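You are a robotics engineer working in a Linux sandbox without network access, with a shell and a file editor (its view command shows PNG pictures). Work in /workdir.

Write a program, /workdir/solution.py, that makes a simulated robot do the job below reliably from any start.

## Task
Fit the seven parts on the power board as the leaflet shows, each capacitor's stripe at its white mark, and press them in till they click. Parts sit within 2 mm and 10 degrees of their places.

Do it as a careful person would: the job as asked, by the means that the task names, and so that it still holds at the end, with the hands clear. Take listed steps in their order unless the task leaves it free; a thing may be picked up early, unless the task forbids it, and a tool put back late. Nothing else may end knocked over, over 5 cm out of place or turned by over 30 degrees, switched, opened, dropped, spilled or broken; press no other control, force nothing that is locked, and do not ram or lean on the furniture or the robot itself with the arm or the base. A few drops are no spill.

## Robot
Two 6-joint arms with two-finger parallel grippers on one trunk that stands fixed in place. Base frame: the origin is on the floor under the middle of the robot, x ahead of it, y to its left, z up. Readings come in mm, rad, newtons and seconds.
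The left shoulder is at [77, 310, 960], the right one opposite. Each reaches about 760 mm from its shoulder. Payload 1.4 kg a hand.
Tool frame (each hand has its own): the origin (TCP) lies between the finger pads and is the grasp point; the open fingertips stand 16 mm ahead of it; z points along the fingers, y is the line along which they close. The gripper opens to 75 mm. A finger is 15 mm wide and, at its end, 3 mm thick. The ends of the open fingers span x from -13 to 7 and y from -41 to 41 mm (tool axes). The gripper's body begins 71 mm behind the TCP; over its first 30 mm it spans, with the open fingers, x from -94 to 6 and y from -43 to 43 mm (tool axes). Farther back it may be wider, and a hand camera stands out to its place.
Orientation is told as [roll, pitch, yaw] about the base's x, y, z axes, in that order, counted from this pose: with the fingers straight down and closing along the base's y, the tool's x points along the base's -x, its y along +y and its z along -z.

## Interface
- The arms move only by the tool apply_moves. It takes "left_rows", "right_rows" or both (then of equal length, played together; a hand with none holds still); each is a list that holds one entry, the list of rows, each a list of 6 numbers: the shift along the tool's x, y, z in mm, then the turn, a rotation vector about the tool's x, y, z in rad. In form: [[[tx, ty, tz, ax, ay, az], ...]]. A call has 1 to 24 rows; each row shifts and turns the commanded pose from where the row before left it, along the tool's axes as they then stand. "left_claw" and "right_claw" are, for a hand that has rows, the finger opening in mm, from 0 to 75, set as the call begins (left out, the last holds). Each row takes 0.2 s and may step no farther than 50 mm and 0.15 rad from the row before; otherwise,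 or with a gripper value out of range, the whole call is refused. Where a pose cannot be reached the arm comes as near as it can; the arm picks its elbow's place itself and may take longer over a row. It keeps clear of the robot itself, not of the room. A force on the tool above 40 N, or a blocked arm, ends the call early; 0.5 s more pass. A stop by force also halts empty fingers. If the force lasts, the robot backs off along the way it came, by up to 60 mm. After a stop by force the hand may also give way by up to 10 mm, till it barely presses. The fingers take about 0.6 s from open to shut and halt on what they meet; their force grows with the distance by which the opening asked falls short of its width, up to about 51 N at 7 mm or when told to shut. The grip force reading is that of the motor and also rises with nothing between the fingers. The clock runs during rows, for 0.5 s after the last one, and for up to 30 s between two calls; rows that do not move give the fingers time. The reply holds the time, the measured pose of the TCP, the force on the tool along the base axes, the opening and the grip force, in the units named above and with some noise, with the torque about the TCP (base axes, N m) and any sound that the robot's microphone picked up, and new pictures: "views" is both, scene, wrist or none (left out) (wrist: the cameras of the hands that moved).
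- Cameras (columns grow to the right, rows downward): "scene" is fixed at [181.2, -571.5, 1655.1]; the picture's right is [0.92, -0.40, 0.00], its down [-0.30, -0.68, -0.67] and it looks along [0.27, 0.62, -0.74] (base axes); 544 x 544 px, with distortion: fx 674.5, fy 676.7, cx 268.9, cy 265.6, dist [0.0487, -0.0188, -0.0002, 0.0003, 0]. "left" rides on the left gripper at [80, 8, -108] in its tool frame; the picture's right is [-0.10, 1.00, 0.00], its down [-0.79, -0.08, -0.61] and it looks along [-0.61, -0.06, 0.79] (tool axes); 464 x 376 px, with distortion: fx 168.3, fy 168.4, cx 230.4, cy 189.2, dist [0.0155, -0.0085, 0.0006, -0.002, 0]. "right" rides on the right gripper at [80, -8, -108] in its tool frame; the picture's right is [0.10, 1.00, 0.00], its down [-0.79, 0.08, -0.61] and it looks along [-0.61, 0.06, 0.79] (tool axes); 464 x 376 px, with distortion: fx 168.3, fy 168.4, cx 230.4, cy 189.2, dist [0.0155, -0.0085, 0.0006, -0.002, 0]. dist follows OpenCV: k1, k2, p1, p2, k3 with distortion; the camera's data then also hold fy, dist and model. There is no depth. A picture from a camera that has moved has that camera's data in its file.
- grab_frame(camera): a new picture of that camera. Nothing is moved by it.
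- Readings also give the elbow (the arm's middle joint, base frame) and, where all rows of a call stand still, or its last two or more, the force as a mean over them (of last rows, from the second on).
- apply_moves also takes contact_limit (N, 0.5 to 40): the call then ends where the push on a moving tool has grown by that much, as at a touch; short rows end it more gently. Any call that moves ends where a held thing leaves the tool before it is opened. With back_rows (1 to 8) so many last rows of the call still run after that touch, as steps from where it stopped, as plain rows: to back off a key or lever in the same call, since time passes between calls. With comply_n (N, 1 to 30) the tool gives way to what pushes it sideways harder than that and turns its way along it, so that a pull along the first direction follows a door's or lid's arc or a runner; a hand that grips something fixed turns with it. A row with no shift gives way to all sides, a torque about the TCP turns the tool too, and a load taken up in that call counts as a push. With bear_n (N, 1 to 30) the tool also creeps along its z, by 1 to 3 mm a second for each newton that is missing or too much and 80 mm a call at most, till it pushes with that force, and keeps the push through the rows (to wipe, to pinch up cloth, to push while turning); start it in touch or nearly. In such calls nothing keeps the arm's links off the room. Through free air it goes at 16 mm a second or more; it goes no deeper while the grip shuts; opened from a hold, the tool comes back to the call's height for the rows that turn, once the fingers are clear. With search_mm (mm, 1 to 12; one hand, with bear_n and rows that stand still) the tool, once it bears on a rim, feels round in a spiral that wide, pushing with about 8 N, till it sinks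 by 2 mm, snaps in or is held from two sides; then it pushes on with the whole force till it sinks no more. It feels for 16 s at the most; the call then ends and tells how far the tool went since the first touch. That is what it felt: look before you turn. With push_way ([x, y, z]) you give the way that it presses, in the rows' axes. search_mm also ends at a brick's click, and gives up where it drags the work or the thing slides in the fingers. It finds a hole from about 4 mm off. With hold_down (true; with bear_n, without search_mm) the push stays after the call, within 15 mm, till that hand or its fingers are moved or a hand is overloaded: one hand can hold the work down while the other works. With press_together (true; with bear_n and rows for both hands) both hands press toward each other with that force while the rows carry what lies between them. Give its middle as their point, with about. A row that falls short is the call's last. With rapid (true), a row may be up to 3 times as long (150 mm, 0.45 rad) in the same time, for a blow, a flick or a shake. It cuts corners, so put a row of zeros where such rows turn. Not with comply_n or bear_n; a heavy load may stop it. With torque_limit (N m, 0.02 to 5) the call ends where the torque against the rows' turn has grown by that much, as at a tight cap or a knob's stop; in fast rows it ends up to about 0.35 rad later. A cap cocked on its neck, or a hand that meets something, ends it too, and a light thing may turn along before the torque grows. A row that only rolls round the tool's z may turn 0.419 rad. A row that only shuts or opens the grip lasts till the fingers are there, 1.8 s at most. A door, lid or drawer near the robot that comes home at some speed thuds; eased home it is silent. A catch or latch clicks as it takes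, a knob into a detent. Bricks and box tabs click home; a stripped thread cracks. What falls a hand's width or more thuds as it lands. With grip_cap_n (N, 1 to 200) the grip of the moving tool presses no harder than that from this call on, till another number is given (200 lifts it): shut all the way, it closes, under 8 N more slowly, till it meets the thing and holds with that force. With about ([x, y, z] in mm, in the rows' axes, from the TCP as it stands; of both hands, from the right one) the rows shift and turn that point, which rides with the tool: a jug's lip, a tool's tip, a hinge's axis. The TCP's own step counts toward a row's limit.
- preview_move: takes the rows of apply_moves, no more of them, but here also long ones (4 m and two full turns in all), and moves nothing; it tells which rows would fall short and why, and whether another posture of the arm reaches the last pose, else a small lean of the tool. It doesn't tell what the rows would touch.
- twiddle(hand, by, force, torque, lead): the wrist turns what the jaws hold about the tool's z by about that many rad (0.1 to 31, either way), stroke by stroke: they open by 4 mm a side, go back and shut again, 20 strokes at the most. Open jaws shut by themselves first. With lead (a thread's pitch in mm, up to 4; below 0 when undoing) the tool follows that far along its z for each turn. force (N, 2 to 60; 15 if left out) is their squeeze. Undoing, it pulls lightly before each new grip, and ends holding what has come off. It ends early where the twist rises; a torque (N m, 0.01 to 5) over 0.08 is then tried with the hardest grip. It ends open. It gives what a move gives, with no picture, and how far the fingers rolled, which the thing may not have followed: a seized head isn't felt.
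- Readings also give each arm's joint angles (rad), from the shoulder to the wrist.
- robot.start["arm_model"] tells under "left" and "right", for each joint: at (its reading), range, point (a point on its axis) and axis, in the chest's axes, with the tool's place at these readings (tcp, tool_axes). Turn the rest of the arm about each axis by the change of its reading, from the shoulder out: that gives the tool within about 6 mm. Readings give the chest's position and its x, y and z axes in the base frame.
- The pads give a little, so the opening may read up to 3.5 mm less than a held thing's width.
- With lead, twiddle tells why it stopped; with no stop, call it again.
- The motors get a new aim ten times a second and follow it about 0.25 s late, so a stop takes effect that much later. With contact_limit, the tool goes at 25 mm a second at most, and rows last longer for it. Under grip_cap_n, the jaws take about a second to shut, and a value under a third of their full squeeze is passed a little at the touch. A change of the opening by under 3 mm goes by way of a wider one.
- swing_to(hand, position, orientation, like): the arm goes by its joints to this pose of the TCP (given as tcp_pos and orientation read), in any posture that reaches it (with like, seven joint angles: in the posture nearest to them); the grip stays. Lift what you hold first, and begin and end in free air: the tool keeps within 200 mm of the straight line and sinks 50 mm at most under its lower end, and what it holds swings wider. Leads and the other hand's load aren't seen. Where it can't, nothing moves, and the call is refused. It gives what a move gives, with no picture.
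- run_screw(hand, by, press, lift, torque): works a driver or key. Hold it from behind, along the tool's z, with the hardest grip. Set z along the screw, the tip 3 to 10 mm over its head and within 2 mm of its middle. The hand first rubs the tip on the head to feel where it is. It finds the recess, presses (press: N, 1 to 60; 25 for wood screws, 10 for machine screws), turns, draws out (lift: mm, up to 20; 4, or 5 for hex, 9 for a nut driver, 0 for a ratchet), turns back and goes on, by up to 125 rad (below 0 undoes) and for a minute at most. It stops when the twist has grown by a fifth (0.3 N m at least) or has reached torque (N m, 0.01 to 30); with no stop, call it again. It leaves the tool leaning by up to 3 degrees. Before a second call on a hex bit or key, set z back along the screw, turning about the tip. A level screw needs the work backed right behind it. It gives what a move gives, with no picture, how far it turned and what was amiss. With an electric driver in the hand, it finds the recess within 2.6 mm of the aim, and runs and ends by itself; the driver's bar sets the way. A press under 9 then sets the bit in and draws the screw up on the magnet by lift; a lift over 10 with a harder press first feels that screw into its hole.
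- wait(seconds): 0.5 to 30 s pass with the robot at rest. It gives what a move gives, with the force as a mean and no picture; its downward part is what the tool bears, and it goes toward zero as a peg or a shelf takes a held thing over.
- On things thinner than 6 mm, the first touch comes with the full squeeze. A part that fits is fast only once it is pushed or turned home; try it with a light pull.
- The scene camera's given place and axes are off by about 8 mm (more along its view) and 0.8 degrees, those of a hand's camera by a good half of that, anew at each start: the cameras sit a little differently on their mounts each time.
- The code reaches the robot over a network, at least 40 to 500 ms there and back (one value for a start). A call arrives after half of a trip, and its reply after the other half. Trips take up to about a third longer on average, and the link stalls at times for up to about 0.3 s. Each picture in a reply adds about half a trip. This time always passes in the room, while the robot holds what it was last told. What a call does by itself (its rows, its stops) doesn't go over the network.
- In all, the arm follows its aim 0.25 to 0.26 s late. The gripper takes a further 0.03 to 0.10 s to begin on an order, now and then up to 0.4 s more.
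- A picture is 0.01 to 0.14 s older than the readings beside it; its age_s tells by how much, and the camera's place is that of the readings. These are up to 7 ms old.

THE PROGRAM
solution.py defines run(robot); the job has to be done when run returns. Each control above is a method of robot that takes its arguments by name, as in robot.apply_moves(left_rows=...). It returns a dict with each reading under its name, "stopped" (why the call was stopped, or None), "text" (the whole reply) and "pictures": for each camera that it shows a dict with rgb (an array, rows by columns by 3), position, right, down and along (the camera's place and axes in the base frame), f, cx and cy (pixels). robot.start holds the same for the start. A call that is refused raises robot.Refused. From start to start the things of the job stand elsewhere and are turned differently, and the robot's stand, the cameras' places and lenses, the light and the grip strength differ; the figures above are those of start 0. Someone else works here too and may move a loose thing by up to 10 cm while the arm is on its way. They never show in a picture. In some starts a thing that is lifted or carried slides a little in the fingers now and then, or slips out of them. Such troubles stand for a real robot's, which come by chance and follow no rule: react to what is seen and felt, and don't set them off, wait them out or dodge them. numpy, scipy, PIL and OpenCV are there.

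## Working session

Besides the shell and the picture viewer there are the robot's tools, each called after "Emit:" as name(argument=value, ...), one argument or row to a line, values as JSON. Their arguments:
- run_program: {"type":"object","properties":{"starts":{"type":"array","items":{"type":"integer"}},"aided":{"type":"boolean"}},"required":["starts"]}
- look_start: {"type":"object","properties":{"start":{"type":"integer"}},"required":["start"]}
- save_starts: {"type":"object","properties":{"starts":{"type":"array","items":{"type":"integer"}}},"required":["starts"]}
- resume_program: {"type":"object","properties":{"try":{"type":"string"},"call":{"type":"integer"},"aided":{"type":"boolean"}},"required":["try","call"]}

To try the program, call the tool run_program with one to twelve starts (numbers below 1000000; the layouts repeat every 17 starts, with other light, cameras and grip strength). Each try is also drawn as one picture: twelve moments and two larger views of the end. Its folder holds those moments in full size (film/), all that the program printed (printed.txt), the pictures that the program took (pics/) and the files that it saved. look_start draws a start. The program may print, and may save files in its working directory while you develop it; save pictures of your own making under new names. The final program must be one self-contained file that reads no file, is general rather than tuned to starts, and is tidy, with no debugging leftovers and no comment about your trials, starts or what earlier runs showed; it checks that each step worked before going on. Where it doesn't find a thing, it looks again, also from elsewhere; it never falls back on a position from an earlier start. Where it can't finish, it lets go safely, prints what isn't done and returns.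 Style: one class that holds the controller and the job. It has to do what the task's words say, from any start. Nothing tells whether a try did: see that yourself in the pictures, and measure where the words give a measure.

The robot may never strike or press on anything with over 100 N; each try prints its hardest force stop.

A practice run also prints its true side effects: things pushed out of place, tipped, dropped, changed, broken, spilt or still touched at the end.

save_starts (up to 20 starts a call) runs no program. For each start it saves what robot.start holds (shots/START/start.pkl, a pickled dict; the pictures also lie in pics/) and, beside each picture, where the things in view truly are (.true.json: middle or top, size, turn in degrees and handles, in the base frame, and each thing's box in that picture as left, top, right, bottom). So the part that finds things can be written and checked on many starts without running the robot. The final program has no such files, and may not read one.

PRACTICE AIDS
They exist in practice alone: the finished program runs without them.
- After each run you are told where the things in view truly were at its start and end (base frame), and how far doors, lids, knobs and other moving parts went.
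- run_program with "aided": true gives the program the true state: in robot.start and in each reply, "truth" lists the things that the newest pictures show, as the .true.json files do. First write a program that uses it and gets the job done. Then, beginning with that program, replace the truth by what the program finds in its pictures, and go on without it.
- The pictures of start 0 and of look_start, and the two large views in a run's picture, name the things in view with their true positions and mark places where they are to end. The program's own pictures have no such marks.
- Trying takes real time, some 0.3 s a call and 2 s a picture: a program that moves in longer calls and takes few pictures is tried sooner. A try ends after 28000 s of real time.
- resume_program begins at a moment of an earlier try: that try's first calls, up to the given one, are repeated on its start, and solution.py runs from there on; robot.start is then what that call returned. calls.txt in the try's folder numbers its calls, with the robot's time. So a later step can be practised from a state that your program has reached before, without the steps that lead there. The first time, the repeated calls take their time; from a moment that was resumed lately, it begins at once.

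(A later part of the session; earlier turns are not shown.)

```bash
cd /workdir; cut -c1-260 runs/008_start50/out.txt | sed 's/right t//; s/cmd \[400. -60./z/'; cut -c1-250 runs/008_start67/out.txt | tail -32
```

```text
home left t 1.5 cmd [300. 300. 950.] err [ 1.3  2.8 -0.2] [0.27 0.12 0.27] F [0.2, 0.4, 0.8] w 74.9 0.1  
home  2.8 cmd [ 300. -300.  950.] err [1.5 3.5 0.2] [0.32 0.18 0.23] F [0.0, 0.5, -0.1] w 74.8 0.0  
  6.2 z 830.] err [ 0.1 -2.1  4. ] [ 0.49 -0.5   0.21] F [-0.9, -0.5, -0.3] w 0.1 41.5  
press  8.1 z 795.] err [4.1 1.  6.8] [ 0.6  -0.69  0.21] F [0.2, 0.2, 0.2] w 0.1 41.4  
    dq [ 3.81 11.58  9.88 -5.49 -2.4  -7.31] M [0.02, 0.01, 0.01]
press  9.5 z 788.] err [3.1 0.8 6.1] [ 0.57 -0.64  0.21] F [0.2, -0.7, 0.7] w 0.1 41.4  
    dq [ 2.94 13.42  3.46 -1.92 -2.39 -6.43] M [0.0, 0.0, 0.01]
press  10.8 z 781.] err [ 2.5 -0.1  6.3] [ 0.57 -0.64  0.21] F [-0.2, -0.5, 0.4] w 0.1 41.5  
    dq [ 3.83 17.84 -3.77  0.91 -2.48 -7.32] M [-0.02, -0.01, 0.01]
press  12.2 z 774.] err [2.8 0.6 6.4] [ 0.57 -0.64  0.21] F [0.2, 0.1, 0.3] w 0.1 41.1  
    dq [ 2.92 16.08 -0.09 -1.02 -2.39 -6.41] M [-0.01, 0.03, 0.01]
press  13.5 z 767.] err [3.2 0.7 9.8] [ 0.57 -0.64  0.21] F [-0.1, -0.1, 3.7] w 0.1 40.9  
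    dq [  3.25  21.54   4.91 -11.49  -2.42  -6.74] M [0.0, 0.01, -0.03]
press  14.9 z 760.] err [ 3.2  0.6 16.3] [ 0.57 -0.64  0.21] F [0.2, -0.4, 8.1] w 0.1 41.5  
    dq [  3.43  34.79   9.26 -29.08  -2.44  -6.92] M [-0.06, 0.05, -0.02]
press  16.2 z 753.] err [ 3.2  0.7 22.7] [ 0.52 -0.67  0.21] F [-0.4, -1.1, 10.5] w 0.1 41.4  
    dq [  2.88  47.82  13.62 -46.55  -1.38  -6.37] M [-0.05, 0.1, 0.0]
press  17.6 z 746.] err [ 3.   0.8 29.3] [ 0.52 -0.67  0.21] F [-1.2, -1.7, 11.4] w 0.1 41.6  
    dq [  2.44  62.29  16.17 -63.57  -1.34  -5.93] M [-0.03, 0.11, 0.0]
press  18.9 z 739.] err [ 3.   0.8 35.9] [ 0.52 -0.67  0.21] F [-1.7, -1.2, 15.6] w 0.1 41.2  
    dq [  2.44  76.8   18.65 -80.56  -1.34  -5.93] M [-0.05, 0.15, 0.04]
press  20.3 z 732.] err [ 3.1  0.8 42.3] [ 0.52 -0.67  0.21] F [-1.9, -1.8, 18.4] w 0.1 41.4  
    dq [  2.57  91.04  20.72 -96.87  -1.35  -6.06] M [-0.1, 0.08, 0.01]
press  21.6 z 732.] err [ 3.1  0.8 42.3] [ 0.52 -0.67  0.21] F [-1.8, -1.7, 18.0] w 0.1 41.6  
    dq [  2.57  91.04  20.72 -96.87  -1.35  -6.06] M [-0.14, 0.13, 0.01]
press  23.4 z 760.] err [ 3.4  0.5 16.1] [ 0.52 -0.67  0.21] F [-0.4, -0.3, 7.6] w 0.1 41.3  
    dq [  3.5   33.97   9.92 -28.99  -1.45  -6.99] M [-0.01, 0.04, 0.01]
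press  25.2 z 790.] err [ -4.3  -5.2 -10.7] [-0.7   1.2   0.19] F [-0.6, -0.8, 0.0] w 0.1 41.2  
    dq [  4.61 -18.21 -16.4   10.48  -2.56  -7.84] M [-0.01, -0.01, -0.03]
press  27.2 z 830.] err [-2.5 -4.  -8.8] [-0.5   0.86  0.19] F [-0.6, 0.6, -0.7] w 0.1 41.4  
    dq [  4.48 -12.11 -17.48  12.43  -2.01  -7.75] M [-0.02, -0.02, 0.03]
pre  28.8 z 790.] err [ 2.4 -0.2  6.6] [ 0.65 -0.67  0.22] F [-0.6, 0.0, 0.5] w 0.1 41.3  
bear8  31.2 z 790.] err [  2.6   0.  -13.7] [ 0.49 -0.62  0.21] F [-0.2, -0.4, 5.8] w 0.1 41.6  
bear20  33.5 z 790.] err [  2.7  -0.3 -15.4] [ 0.49 -0.62  0.21] F [-0.2, -1.1, 17.3] w 0.1 41.2  
after  34.9 z 790.] err [  2.5  -0.2 -15.5] [ 0.49 -0.62  0.21] F [-2.3, -1.9, 16.5] w 0.1 41.6  
up  36.7 z 830.] err [  2.6  -0.4 -52.9] [ 0.49 -0.62  0.21] F [0.7, 0.6, 2.2] w 0.1 42.7  
swung  38.8 z 830.] err [-2.5 -3.5 -7.9] [-0.44  0.76  0.31] F [0.4, -0.3, -0.2] w 0.1 41.3  
contact  42.4 z 750.] err [ 3.8  0.4 27.4] [ 0.55 -0.72  0.21] F [-0.3, 0.2, 0.4] w 0.1 42.2 stopped in row 7 (right hand): the force on the tool changed by as much as was asked; the commanded pose now lies on the row's line, as far along a
up50  44.0 z 800.] err [-1.4 -3.4 18.2] [-0.09  0.16  0.19] F [-0.2, 0.2, -0.2] w 0.1 41.2  
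  46.9 z 830.] err [-0.  -1.9 -4.3] [-0.52  1.   -0.01] F [0.7, 1.4, -0.6] w 0.1 41.7  
press  49.1 z 795.] err [2.9 0.7 5. ] [ 0.41 -0.32  0.02] F [0.5, -0.2, 0.3] w 0.1 41.9  
    dq [ 4.23  8.72  8.09 -7.97 -4.58 -2.72] M [-0.01, 0.01, 0.01]
press  50.5 z 788.] err [2.9 1.  5.2] [ 0.37 -0.34  0.11] F [0.4, -0.6, 0.9] w 0.1 41.6  
    dq [ 3.38  9.08  8.74 -9.02 -4.16 -3.71] M [0.0, 0.04, -0.04]
press  51.8 z 781.] err [2.1 0.6 5.7] [ 0.37 -0.34  0.11] F [-0.1, 0.1, 1.2] w 0.1 42.0  
    dq [ 3.   13.31  4.41 -8.93 -3.97 -3.38] M [-0.01, 0.0, -0.03]
press  53.2 z 774.] err [2.1 0.6 7. ] [ 0.37 -0.34  0.11] F [-0.3, -0.6, 3.3] w 0.1 42.1  
    dq [  3.    17.24   4.87 -13.33  -3.97  -3.38] M [0.0, 0.05, 0.03]
press  54.5 z 767.] err [ 2.2  0.8 13.6] [ 0.37 -0.34  0.11] F [-3.1, -2.3, 8.3] w 0.1 41.2  
    dq [  2.72  35.41   9.94 -36.58  -3.83  -3.14] M [-0.01, 0.1, 0.02]
press  55.9 z 760.] err [ 2.3  0.7 20. ] [ 0.37 -0.34  0.11] F [-5.7, -3.9, 12.7] w 0.1 40.8  
    dq [  3.1   53.99  13.24 -58.45  -4.02  -3.46] M [-0.04, 0.12, -0.01]
press  57.3 z 753.] err [ 2.1  0.7 26.1] [ 0.37 -0.34  0.11] F [-7.5, -5.5, 18.7] w 0.1 41.5  
    dq [  2.78  72.71  14.67 -78.61  -3.86  -3.19] M [-0.06, 0.12, -0.02]
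press  58.7 z 746.] err [ 2.3  0.7 32.6] [ 0.37 -0.34  0.11] F [-9.6, -6.3, 24.3] w 0.1 41.6  
    dq [   3.1    92.05   17.23 -100.49   -4.02   -3.46] M [-0.07, 0.18, -0.01]
press  60.0 z 739.] err [ 2.3  0.9 39. ] [ 0.33 -0.37  0.08] F [-13.0, -9.5, 29.6] w 0.1 41.4  
    dq [   2.22  111.59   18.85 -121.78   -2.57   -2.7 ] M [-0.09, 0.22, 0.0]
press  61.4 z 732.] err [ 1.2 -0.4 42. ] [0.1  0.03 0.02] F [-12.9, -8.3, 32.7] w 0.1 41.2  
    dq [   3.56  123.79   18.   -141.08   -3.43   -2.6 ] M [-0.11, 0.22, 0.0]
press  62.8 z 732.] err [ 1.2 -0.4 42. ] [ 0.01 -0.02 -0.03] F [-13.5, -8.8, 32.7] w 0.1 41.4  
    dq [   2.67  123.68   18.23 -141.42   -1.     -1.82] M [-0.14, 0.19, 0.0]
press  64.6 z 760.] err [ 2.4  0.5 19.6] [ 0.33 -0.37  0.08] F [-5.3, -4.9, 16.6] w 0.1 41.5  
    dq [  3.25  52.94  12.87 -57.11  -3.09  -3.59] M [-0.05, 0.12, 0.0]
press  66.4 z 790.] err [-1.5 -2.7 -7.8] [-0.3   0.53  0.02] F [-0.3, 0.0, -0.5] w 0.1 41.2  
    dq [  4.07 -17.49  -7.91  15.03  -3.13  -3.37] M [0.0, -0.04, 0.0]
press  68.4 z 830.] err [-2.6 -3.1 -9.4] [-0.53  0.72  0.02] F [-0.3, 0.0, -0.3] w 0.1 41.6  
    dq [  2.66 -17.08 -13.47  15.    -1.36  -2.76] M [-0.01, -0.02, 0.01]
pre  69.9 z 790.] err [2.3 0.8 4.9] [ 0.38 -0.47  0.08] F [0.3, 0.3, 0.4] w 0.1 41.8  
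bear8  72.3 z 790.] err [ 2.4  0.8 -9.6] [ 0.38 -0.47  0.08] F [-2.6, -2.5, 9.9] w 0.1 41.5  
bear20  74.6 z 790.] err [  2.1   0.8 -11. ] [ 0.44 -0.57  0.08] F [-7.5, -5.6, 21.9] w 0.1 41.6  
after  76.0 z 790.] err [  2.1   0.8 -11. ] [ 0.44 -0.57  0.08] F [-7.8, -5.6, 22.0] w 0.1 41.7  
up  77.5 z 830.] err [ -1.2  -1.5 -48. ] [-0.22  0.38  0.08] F [0.4, 0.1, -1.6] w 0.1 41.5  
swung  79.7 z 830.] err [-1.8 -2.4 -6.9] [-0.45  0.57  0.14] F [0.2, -0.7, -0.5] w 0.1 41.6  
contact  83.2 z 750.] err [ 2.8  1.3 31.7] [ 0.44 -0.57  0.14] F [0.5, 0.6, 0.3] w 0.1 41.3 stopped in row 7 (right hand): the force on the tool changed by as much as was asked; the commanded pose now lies on the row's line, as far along as
up50  84.7 z 800.] err [-2.  -3.7 23.4] [-0.48  0.62 -0.03] F [-0.6, -1.3, -1.1] w 0.1 41.6  
gap120 left t 6.1 cmd [380.  60. 930.] err [3.7 2.8 2.7] [-0.15 -0.56  0.86] F [-0.1, 0.5, 0.9] w 14.3 0.1  
gap120 right t 9.5 cmd [380. -60. 930.] err [ 2.4 -0.1  3.4] [ 0.14 -0.08 -1.19] F [0.1, 0.1, 0.6] w 14.2 0.1  
gap70 left t 10.4 cmd [380.  35. 930.] err [-3.1  2.4 -1.6] [ 0.22  0.29 -0.06] F [-0.3, 0.1, 0.5] w 14.3 0.1  
gap70 right t 11.4 cmd [380. -35. 930.] err [-5.8 -3.5 -5. ] [-0.47  0.73 -0.14] F [-1.0, -0.4, 0.4] w 14.2 0.2  
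gap50 left t 12.3 cmd [380.  25. 930.] err [-1.7  2.5 -1.7] [ 0.14  0.17 -0.12] F [-0.9, 1.0, 0.5] w 14.3 0.1  
gap50 right t 13.3 cmd [380. -25. 930.] err [-4.5 -2.7 -2.8] [-0.35  0.26 -0.05] F [-0.6, 0.3, 0.6] w 14.2 0.0  
gap40 left t 14.3 cmd [380.  20. 930.] err [-1.3  2.5 -2.1] [ 0.14  0.15 -0.12] F [-1.1, 0.2, 0.1] w 14.3 0.0  
gap40 right t 15.2 cmd [380. -20. 930.] err [-2.9 -2.6 -1.4] [-0.35 -0.1   0.09] F [-1.1, -0.3, 0.0] w 14.2 0.1  
gap32 left t 16.2 cmd [380.  16. 939.] err [-0.8  2.1 -8.7] [ 0.4   0.59 -0.21] F [-0.3, 0.2, -0.9] w 14.3 0.0  
gap32 right t 17.1 cmd [380. -16. 921.] err [-2.4 -2.8 -2.5] [-0.54  0.07 -0.03] F [-0.2, 0.3, -0.3] w 14.2 0.0  
gap24 left t 18.1 cmd [380.  12. 939.] err [-1.3  2.8 -8.1] [ 0.32  0.5  -0.16] F [-0.3, 0.9, -1.6] w 14.3 0.1  
gap24 right t 19.1 cmd [380. -12. 921.] err [-2.6 -3.3 -3.8] [-0.67  0.22  0.07] F [-1.7, -0.5, 0.1] w 14.2 0.0  
gap16 left t 20.1 cmd [380.   8. 939.] err [-1.7  2.5 -6.1] [ 0.33  0.31 -0.06] F [0.0, 1.3, -1.1] w 14.3 0.1  
gap16 right t 21.1 cmd [380.  -8. 921.] err [-3.4 -3.5 -3. ] [-0.68  0.19  0.02] F [-1.0, 0.0, 0.8] w 14.2 0.1  
gap120 left t 22.2 cmd [380.  60. 930.] err [ 1.3 -1.  -3.8] [0.09 0.59 0.32] F [1.1, -0.3, -0.7] w 14.3 0.2  
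gap120 right t 23.4 cmd [380. -60. 930.] err [ 3.4  3.5 -2.2] [-0.04 -0.06 -0.32] F [0.9, 1.2, -1.1] w 14.2 0.0  
gap120 left t 25.6 cmd [380.  60. 930.] err [-2.  -0.9  1.5] [ 0.3  -0.39  0.04] F [-1.0, -0.1, 1.4] w 30.2 0.0  
gap120 right t 27.8 cmd [380. -60. 930.] err [ 2.3 -0.5 -1.9] [ 0.07  0.8  -0.21] F [1.3, -0.8, 0.2] w 30.3 0.1  
gap70 left t 28.8 cmd [380.  35. 930.] err [-2.5  3.6  0.3] [ 0.28  0.18 -0.23] F [-1.3, 1.2, 0.2] w 30.2 0.1  
gap70 right t 29.7 cmd [380. -35. 930.] err [-3.1 -2.9 -3.9] [-0.4   0.41  0.1 ] F [-0.4, -0.7, 0.6] w 30.3 0.0  
gap50 left t 30.7 cmd [380.  25. 930.] err [-2.6  3.7 -0.9] [ 0.28  0.42 -0.3 ] F [0.1, 0.5, -0.1] w 30.2 0.0  
gap50 right t 31.6 cmd [380. -25. 930.] err [-2.4 -3.  -3.5] [-0.38  0.2   0.04] F [-0.3, -0.4, 1.0] w 30.3 0.1  
gap40 left t 32.6 cmd [380.  20. 930.] err [-2.3  3.  -0.4] [ 0.22  0.29 -0.38] F [-0.7, 0.0, -0.4] w 30.2 0.0  
gap40 right t 33.6 cmd [380. -20. 930.] err [-2.3 -3.2 -2.6] [-0.31  0.16  0.07] F [-0.2, -0.5, 1.4] w 30.3 0.1  
gap32 left t 34.6 cmd [380.  16. 930.] err [-2.2  2.8 -0.5] [ 0.32  0.19 -0.3 ] F [-0.1, 0.8, 0.4] w 30.2 0.1  
gap32 right t 35.5 cmd [380. -16. 930.] err [-2.6 -3.8 -3.1] [-0.38  0.2   0.04] F [-0.5, -0.4, 0.1] w 30.3 0.1  
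gap24 left t 36.5 cmd [380.  12. 930.] err [-2.9  2.5 -0.5] [ 0.28  0.18 -0.34] F [-1.0, 0.4, 1.6] w 30.2 0.0  
gap24 right t 37.5 cmd [380. -12. 930.] err [-1.6 -4.2 -2.9] [-0.4   0.08  0.11] F [-0.5, -0.6, 0.3] w 30.3 0.0  
gap16 left t 38.5 cmd [380.   8. 930.] err [-2.2  2.2 -0.7] [ 0.34  0.08 -0.36] F [-1.0, 1.6, 0.8] w 30.2 0.0  
gap16 right t 39.5 cmd [380.  -8. 930.] err [-2.8 -3.8 -3.7] [-0.45  0.24  0.12] F [-0.4, -1.4, -0.3] w 30.3 0.0  
gap120 left t 40.6 cmd [380.  60. 930.] err [ 1.8 -2.2 -0.4] [0.05 0.03 0.11] F [1.2, -0.5, -0.8] w 30.2 0.0  
gap120 right t 41.8 cmd [380. -60. 930.] err [1.5 1.  0.4] [ 0.25 -0.1  -0.3 ] F [1.0, 0.6, -0.7] w 30.3 0.0  
```

```bash
cd /workdir; ls dev runs; cat dev/base1.py
```

```text
dev:
b8.pkl
b8b.pkl
base0.py
base1.py
bfit.py
cal7.pkl
camu.py
fake.py
mont.py
p1.py
p2.py
p3.py
t1.py
t10.py
t2.py
t3.py
t4.py
t5.py
t6.py
t7.py
t8.py
t9.py

runs:
002_start5
003_start0
004_start16
005_start8
006_start25
006_start42
006_start59
006_start8
007_start25
007_start42
007_start59
007_start8
008_start16
008_start33
008_start50
008_start67
008_start84
import numpy as np, cv2, pickle, time
from scipy.spatial.transform import Rotation as Rot
np.set_printoptions(precision=2, suppress=True, linewidth=200)
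DOWN=np.diag([-1.,1.,-1.])
def rv(v): return Rot.from_rotvec(v).as_matrix()
def lg(R): return Rot.from_matrix(R).as_rotvec()
def Rx(a): return rv([a,0,0])
def Ry(a): return rv([0,a,0])
def Rz(a): return rv([0,0,a])
D=np.pi/180
def pose(R,p):
    T=np.eye(4);T[:3,:3]=R;T[:3,3]=p;return T
inv=np.linalg.inv
def ori(r,p,y): return Rot.from_euler('xyz',[r,p,y]).as_matrix()@DOWN
def tool(p,yaw=0,pitch=0,roll=0): return pose(Rz(yaw*D)@Ry(-pitch*D)@Rx(roll*D)@DOWN,p)
def rd(rep,h): return pose(ori(*rep[h+'_orientation']),rep[h+'_tcp_pos'])
SG={'left':1,'right':-1}
def qread(rep,h):
    q=np.delete(np.array(rep[h+'_joint angles']),2); s=SG[h]
    return np.array([-s*q[0],q[1],q[2],q[3],s*(q[4]-np.pi/2),s*q[5]])
LO=np.array([-2.5,-1.536,0.26,-1.536,-1.536,-2.059]);HI=np.array([2.5,2.059,3.054,1.536,1.536,2.059])
def fk(h,q):
    R=Rz(q[0]); th=q[1]+q[2]+q[3]-np.pi
    w=np.array([20,0,0])+Ry(q[1])@[0,0,264]+Ry(q[1]+q[2]-np.pi/2)@[245,0,60]+Ry(th)@[0,0,-74]
    Rt=R@Ry(th)@Rx(q[4])@Rz(q[5])@DOWN
    return pose(Rt,np.array([60,300*SG[h],960])+R@w+Rt@[44,0,166.3])
def ik(h,T):
    W=T[:3,3]-T[:3,:3]@[44,0,166.3]-[60,300*SG[h],960]
    q1=np.arctan2(W[1],W[0]); M=Rz(-q1)@T[:3,:3]@DOWN
    b=-np.arcsin(M[1,2]);th=np.arctan2(M[0,2],M[2,2]);c=np.arctan2(M[1,0],M[1,1])
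    r=np.hypot(W[0],W[1])+74*np.sin(th)-20;z=W[2]+74*np.cos(th)
    L1,L2=264,np.hypot(245,60);ce=(r*r+z*z-L1*L1-L2*L2)/(2*L1*L2)
    if abs(ce)>1: return None
    e=np.arccos(ce);q2=np.arctan2(r,z)-np.arctan2(L2*np.sin(e),L1+L2*np.cos(e));q3=e+np.arctan2(60,245)
    q=np.array([q1,q2,q3,th+np.pi-q2-q3,b,c])
    return q if (q>=LO).all() and (q<=HI).all() else None
def campose(p): return pose(Rot.from_matrix(np.c_[p['right'],p['down'],p['along']]).as_matrix(),p['position'])
class Ex:
    def __init__(s,robot):
        s.r=robot; s.rep=robot.start; s.cmd={h:rd(s.rep,h) for h in('left','right')}; s.log=[]; s.out=open('out.txt','w')
        s.keep(s.rep,'start')
    def p(s,*a): print(*a,file=s.out,flush=True)
    def keep(s,rep,tag):
        d=dict(rep); d['tag']=tag; d['cmd']={h:v.copy() for h,v in s.cmd.items()}; s.log.append(d)
    def save(s): pickle.dump(s.log,open('log.pkl','wb'))
    def path(s,h,Ts,still=0,tag='',**kw):
        C=s.cmd[h];rows=[]
        for T in Ts:
            X=inv(C)@T; rows.append([*X[:3,3],*lg(X[:3,:3])]);C=T
        rows+= [[0]*6]*still
        rows=[[float(x) for x in r] for r in rows]
        views=kw.pop('views',None)
        if 'claw' in kw: kw[h+'_claw']=kw.pop('claw')
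        while rows:
            k=dict(kw); k[h+'_rows']=[rows[:24]]; rows=rows[24:]
            if views and not rows:k['views']=views
            s.rep=s.r.apply_moves(**k)
            if s.rep['stopped']: break
        s.cmd[h]=C.copy()
        M=rd(s.rep,h)
        extra=[l for l in s.rep['text'].split('\n') if not l.startswith(('left_','right_','chest','clock','right joints','left joints'))]
        s.p(tag,h,'t',s.rep['clock'],'cmd',C[:3,3],'err',M[:3,3]-C[:3,3],np.degrees(lg(M[:3,:3]@C[:3,:3].T)),'F',s.rep[h+'_ft_force'],'w',s.rep[h+'_grip_width'],s.rep[h+'_gripper_force'],s.rep['stopped'] or '',extra or '')
        s.keep(s.rep,tag)
        return s.rep
    def go(s,h,T,step=30,ang=0.12,**kw):
        C=s.cmd[h]; d=T[:3,3]-C[:3,3]; w=lg(C[:3,:3].T@T[:3,:3])
        n=max(1,int(np.ceil(max(np.linalg.norm(d)/step,np.linalg.norm(w)/ang))))
        Ts=[pose(C[:3,:3]@rv(w*i/n),C[:3,3]+d*i/n) for i in range(1,n+1)]
        if any(ik(h,X) is None for X in Ts): s.p('!!! unreachable line',kw.get('tag'));return None
        return s.path(h,Ts,**kw)
    def goj(s,h,T,**kw):
        a,b=ik(h,s.cmd[h]),ik(h,T)
        if b is None: s.p('!!! unreachable',kw.get('tag'));return None
        if a is None: a=qread(s.rep,h)
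        for n in range(1,200):
            Ts=[fk(h,a+(b-a)*i/n) for i in range(n+1)]
            if all(np.linalg.norm(A[:3,3]-B[:3,3])<35 and np.linalg.norm(lg(A[:3,:3].T@B[:3,:3]))<0.13 for A,B in zip(Ts,Ts[1:])):break
        return s.path(h,Ts[1:],**kw)
    def grab(s,c,tag):
        r=s.r.grab_frame(camera=c); d=dict(s.rep); d.update(r); s.keep(d,tag); return r
def bycam(h,c,yaw,pitch,roll=0):
    T=tool([0,0,0],yaw,pitch,roll);T[:3,3]=np.array(c)-T[:3,:3]@[80,8*SG[h],-108];return T
HOME={h:tool([300,300*SG[h],950],0,20) for h in SG}
def watchdog(seconds):
    import threading,os
    t=threading.Timer(seconds,lambda: os._exit(3)); t.daemon=True; t.start()
```

```bash
cd /workdir; cat dev/p3.py; cat dev/fake.py; cat dev/camu.py; cat dev/bfit.py
```

```text
import os
def qfine(rep,h):
    q=ik(h,rd(rep,h)); return qread(rep,h) if q is None else q
def run(robot):
    watchdog(420)
    st=int(os.getcwd().split('start')[-1]); e=Ex(robot); h='right'; g=np.random.default_rng(st)
    for k in SG: e.goj(k,HOME[k],tag='home')
    DB=np.array([.006,.014,.009,.007,.008,.008])
    rec=[]
    if st in (16,84):
        e.goj(h,tool([430,-100,880],30,15),still=2)
        q0=qfine(e.rep,h)
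        for i in range(110):
            q=qfine(e.rep,h); on=g.random(6)<.5
            s=np.where(g.random(6)<.5+np.clip((q0-q)*15,-.5,.5),1,-1)*on
            a=g.uniform(.8,3,6)*DB*s
            if st==16: Q=[q,q+a,q]
            else: Q=[q,q+a,q+a,q]
            e.path(h,[fk(h,x) for x in Q],tag='pulse'); rec.append((q,a,qfine(e.rep,h)))
    if st==33:
        e.goj(h,tool([430,-100,880],30,15),still=2)
        q0=qfine(e.rep,h)
        for i in range(64):
            q=qfine(e.rep,h); t=q0+g.uniform(-.012,.012,6); m=i%4
            amp=[np.linspace(2.5,.8,8),np.linspace(3.5,1,10),np.linspace(2,1,10),np.repeat(np.linspace(2,.8,5),2)][m]
            sg=(-1.)**np.arange(len(amp)) if m<3 else (-1.)**(np.arange(10)//2)
            e.path(h,[fk(h,t+DB*a*s) for a,s in zip(amp,sg)]+[fk(h,t)],tag='dither',rapid=True); rec.append((m,q,t,qfine(e.rep,h)))
    if st==50:
        for pitch in (5,30):
            e.goj(h,tool([400,-60,830],30,pitch),still=2,claw=0)
            for z in list(range(795,725,-7))+[732,760,790,830]:
                e.go(h,tool([400,-60,z],30,pitch),still=2,tag='press',step=10)
                e.p('    dq',1000*(ik(h,e.cmd[h])-qfine(e.rep,h)),'M',e.rep['right_moment'])
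            e.go(h,tool([400,-60,790],30,pitch),still=2,tag='pre')
            w=(e.cmd[h][:3,:3].T@[0,0,-1.]).tolist()
            e.path(h,[],still=8,bear_n=8,push_way=w,tag='bear8')
            e.path(h,[],still=8,bear_n=20,push_way=w,tag='bear20')
            e.path(h,[],still=3,tag='after')
            e.go(h,tool([400,-60,830],30,pitch),still=2,tag='up')
            t=time.time()
            T=tool([400,-60,830],30,pitch); o=Rot.from_matrix(T[:3,:3]@DOWN).as_euler('xyz')
            e.rep=robot.swing_to(hand=h,position=T[:3,3].tolist(),orientation=o.tolist()); e.cmd[h]=T
            e.path(h,[],still=2,tag='swung')
            e.go(h,tool([400,-60,750],30,pitch),step=10,contact_limit=4,tag='contact')
            e.go(h,tool([400,-60,800],30,pitch),still=2,tag='up50')
            e.rep=robot.swing_to(hand=h,position=T[:3,3].tolist(),orientation=o.tolist()); e.cmd[h]=T
    if st==67:
        for ra,rb in ((0,0),(-45,-45)):
          for gap in (120,70,50,40,32,24,16,120):
            for k in SG:
                T=tool([380,SG[k]*gap/2,930],-SG[k]*70,80)@pose(Rz((ra if k=='left' else rb)*D),[0,0,0])
                if ra==0 and gap<40: T[2,3]+=SG[k]*9
                (e.goj if gap==120 else e.go)(k,T,still=1,claw=30 if ra else 14,tag=f'gap{gap}',views='both' if gap in(24,) and k=='right' else None)
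    pickle.dump(rec,open('rec.pkl','wb')); e.save()
import sys,os,pickle; sys.path.insert(0,'/workdir')
import solution
from base1 import *
class Fake:
    class Refused(Exception): pass
    def __init__(s,st):
        s.start=pickle.load(open(f'/workdir/shots/{st%17}/start.pkl','rb'));s.T={h:rd(s.start,h) for h in SG};s.n=0
    def rep(s):
        r=dict(s.start);s.n+=1
        for h in SG:
            r[h+'_tcp_pos']=s.T[h][:3,3].tolist();r[h+'_orientation']=Rot.from_matrix(s.T[h][:3,:3]@DOWN).as_euler('xyz').tolist()
        return r
    def apply_moves(s,**k):
        for h in SG:
            for w in k.get(h+'_rows',[[]])[0]:
                m=3 if k.get("rapid") else 1; assert np.linalg.norm(w[:3])<=50*m and np.linalg.norm(w[3:])<=.15*m
                s.T[h]=s.T[h]@pose(rv(w[3:]),w[:3])
        return s.rep()
    def swing_to(s,**k): return s.rep()
    def grab_frame(s,**k): return s.rep()
    def wait(s,**k): return s.rep()
for st in map(int,sys.argv[1:]):
    os.makedirs(f'/tmp/f/start{st}',exist_ok=True);os.chdir(f'/tmp/f/start{st}');f=Fake(st);solution.run(f);print(st,f.n,'calls',open('out.txt').read().count('!!!'),'unreachable')
from base1 import *
def Kof(p): return np.array([[p['f'],0,p['cx']],[0,p.get('fy',p['f']),p['cy']],[0,0,1.]])
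def rays(p,uv,C=None):
    C=campose(p) if C is None else C
    n=cv2.undistortPoints(np.array(uv,float).reshape(-1,1,2),Kof(p),np.array(p['dist'],float)).reshape(-1,2)
    return C[:3,3],np.c_[n,np.ones(len(n))]@C[:3,:3].T
def onplane(p,uv,z,C=None):
    o,d=rays(p,uv,C); return o+d*((z-o[2])/d[:,2])[:,None]
def proj(p,X,C=None):
    C=campose(p) if C is None else C
    Y=(np.array(X,float).reshape(-1,3)-C[:3,3])@C[:3,:3]
    x,y=Y[:,0]/Y[:,2],Y[:,1]/Y[:,2];k1,k2,p1,p2,k3=p['dist'];r=x*x+y*y;g=1+r*(k1+r*(k2+r*k3))
    return np.c_[(x*g+2*p1*x*y+p2*(r+2*x*x))*p['f']+p['cx'],(y*g+p1*(r+2*y*y)+2*p2*x*y)*p['fy']+p['cy']]
from camu import *
RES=8
def drawboard(P):
    W,H=140*RES,100*RES
    im=np.zeros((H*2,W*2),np.uint8)
    def px(u,v): return (int(round(((u+70)*RES*2-.5)*16)),int(round(((50-v)*RES*2-.5)*16)))
    def poly(pts,c): cv2.fillPoly(im,[np.array([px(*p) for p in pts],np.int32)],c,8,4)
    def arc(u,v,r,a0=0,a1=360): a=np.radians(np.linspace(a0,a1,60)); return list(zip(u+r*np.cos(a),v+r*np.sin(a)))
    def rect(u,v,w,h,c): poly([(u-w/2,v-h/2),(u+w/2,v-h/2),(u+w/2,v+h/2),(u-w/2,v+h/2)],c)
    t=P['line']
    for u,v,w,h in P['rects']: rect(u,v,w+t,h+t,255);rect(u,v,w-t,h-t,0)
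    for u,v,r,R,a,v0 in P['caps']:
        poly(arc(u,v,r+t/2),255);poly(arc(u,v,r-t/2),0);poly([(u,v+v0)]+arc(u,v,R,-90-a,-90+a),255)
    for u,v in P['holes']: poly(arc(u,v,P['pad']),170);poly(arc(u,v,P['hole']),0)
    for u,v,r in P['dots']: poly(arc(u,v,r),190)
    for u,v,w,h,c in P['smd']: rect(u,v,w,h,c)
    return cv2.resize(im,(W,H),interpolation=cv2.INTER_AREA).astype(np.float32)/255
_grid={}
def raygrid(p,ss):
    k=(p['f'],p['cx'],ss)
    if k not in _grid:
        h,w=p['rgb'].shape[:2]
        u,v=np.meshgrid((np.arange(w*ss)+.5)/ss-.5,(np.arange(h*ss)+.5)/ss-.5)
        _grid[k]=cv2.undistortPointsIter(np.dstack([u,v]).reshape(-1,1,2),Kof(p),np.array(p['dist'],float),None,None,(3,20,1e-6)).reshape(h*ss,w*ss,2).astype(np.float32)
    return _grid[k]
def G(a,s): return cv2.GaussianBlur(a,(0,0),s)
def align(p,C,tex,sig=(3,2,1.2,.7,.7),psf=0.8,ss=3,half=(64,44),fs=1):
    """C: camera in board frame"""
    g=raygrid(p,ss)/fs;g1=raygrid(p,1)/fs;I=p['rgb'][:,:,0].astype(np.float32)/255
    dark=cv2.dilate(((p['rgb'][:,:,1].astype(int)-p['rgb'][:,:,2]<12)&(p['rgb'][:,:,1]<90)).astype(np.uint8),np.ones((1,1)))
    dark=cv2.dilate(cv2.morphologyEx(dark,cv2.MORPH_OPEN,np.ones((5,5))),np.ones((7,7)))>0
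    def hit(g,C):
        R=C[:3,:3].astype(np.float32)
        d=[g[...,0]*R[i,0]+g[...,1]*R[i,1]+R[i,2] for i in range(3)]
        t=np.float32(-C[2,3])/np.minimum(d[2],-1e-3)
        return t*d[0]+np.float32(C[0,3]),t*d[1]+np.float32(C[1,3]),t
    for s in sig:
      for it in range(3):
        u,v,t=hit(g1,C);m=(abs(u)<half[0])&(abs(v)<half[1])&~dark
        m[:2]=m[-2:]=False
        ys,xs=np.nonzero(m);y0,y1,x0,x1=ys.min(),ys.max()+1,xs.min(),xs.max()+1
        U,V,_=hit(g[y0*ss:y1*ss,x0*ss:x1*ss],C)
        T=cv2.remap(tex,(U+70)*RES-.5,(50-V)*RES-.5,cv2.INTER_LINEAR)
        T=G(cv2.resize(T,(x1-x0,y1-y0),interpolation=cv2.INTER_AREA),psf)
        M=cv2.erode(m.astype(np.uint8),np.ones((3,3)))[y0:y1,x0:x1].astype(np.float32)
        def bp(a): return G(a*M,s)/(G(M,s)+1e-6)-G(a*M,2*s+2)/(G(M,2*s+2)+1e-6)
        x,y,z=g1[y0:y1,x0:x1,0],g1[y0:y1,x0:x1,1],t[y0:y1,x0:x1]
        gy,gx=np.gradient(T);gx=gx*p['f']*fs;gy=gy*p['f']*fs
        J=[gx/z,gy/z,-(gx*x+gy*y)/z,-gx*x*y-gy*(1+y*y),gx*(1+x*x)+gy*x*y,-gx*y+gy*x]
        k=M>0;J=np.stack([bp(j.astype(np.float32))[k] for j in J],1);a=bp(T)[k];b=bp(I[y0:y1,x0:x1])[k]
        gain=a@b/(a@a);r=b-gain*a;w=1/np.sqrt(1+(r/(0.12*gain))**2)
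        A=J*gain*w[:,None];dx=np.linalg.solve(A.T@A+1e-6*np.eye(6),A.T@(r*w))
        C=C@pose(rv(dx[3:]),dx[:3])
    return C,a@b/np.sqrt((a@a)*(b@b))
P0=dict(line=.6,pad=2.1,hole=1.1,rects=[(0,20.5,32,28),(-44,-25,24,16),(2.5,-25.5,26,17),(52.5,-27.6,24.5,15.5)],
 caps=[(-44,21,12,14.5,55,0),(44,29,7.5,10,55,0),(44,2.5,7.5,10,55,0)],
 holes=[(-44,26),(-44,16),(-4,30.5),(4,30.5),(-9,11),(9,11),(44,31.5),(44,26.5),(44,5),(44,0),(-51.5,-25),(-36.5,-25),(-6.5,-27),(11.5,-27),(2.5,-31.3),(45,-27.6),(55,-27.6),(50,-32)],
 dots=[(0,4.2,2)],smd=[])
P0=dict(line=.6,pad=2.0,hole=1.1,rects=[(0,20,31.7,27.7),(-43,-26,23.7,15.7),(3,-26.3,25.7,16.3),(52.4,-28,24,14.8)],
 caps=[(-44,20,11.85,14.1,55,0),(44,29,7.35,9.7,55,0),(44,2,7.35,9.7,55,0)],
 holes=[(-44,25),(-44,15),(-4,30),(4,30),(-9,10),(9,10),(44,31.5),(44,26.5),(44,4.5),(44,-.5),(-50.5,-26),(-35.5,-26),(-6,-27.5),(12,-27.5),(3,-32),(45,-28),(55,-28),(50,-32.5)],
 dots=[(0,3.5,1.8)],smd=[(-23,-8,1.6,3.2,170),(-18,-8,1.6,3.2,170),(27,-8,1.6,3.2,170),(27,16,1.6,3.2,170),(27,36,1.6,3.2,170)])
def ortho(p,C,res,hu=70,hv=50,z=0):
    us,vs=np.meshgrid(np.arange(-hu,hu,1/res)+.5/res,np.arange(hv,-hv,-1/res)-.5/res)
    X=np.c_[us.ravel(),vs.ravel(),np.full(us.size,z)]
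    uv=np.clip(proj(p,X,C),-99,999).reshape(*us.shape,2).astype(np.float32)
    d=X-C[:3,3];n=np.linalg.norm(d,axis=1)
    uv[((d@C[:3,2])<0.45*n).reshape(us.shape)]=-9
    w=(C[2,3]/n**3/((d@C[:3,2])/n)**3).reshape(us.shape)*((uv[...,0]>2)&(uv[...,0]<461)&(uv[...,1]>2))
    return cv2.remap(p['rgb'][:,:,::-1],uv[...,0],uv[...,1],cv2.INTER_CUBIC),w
```

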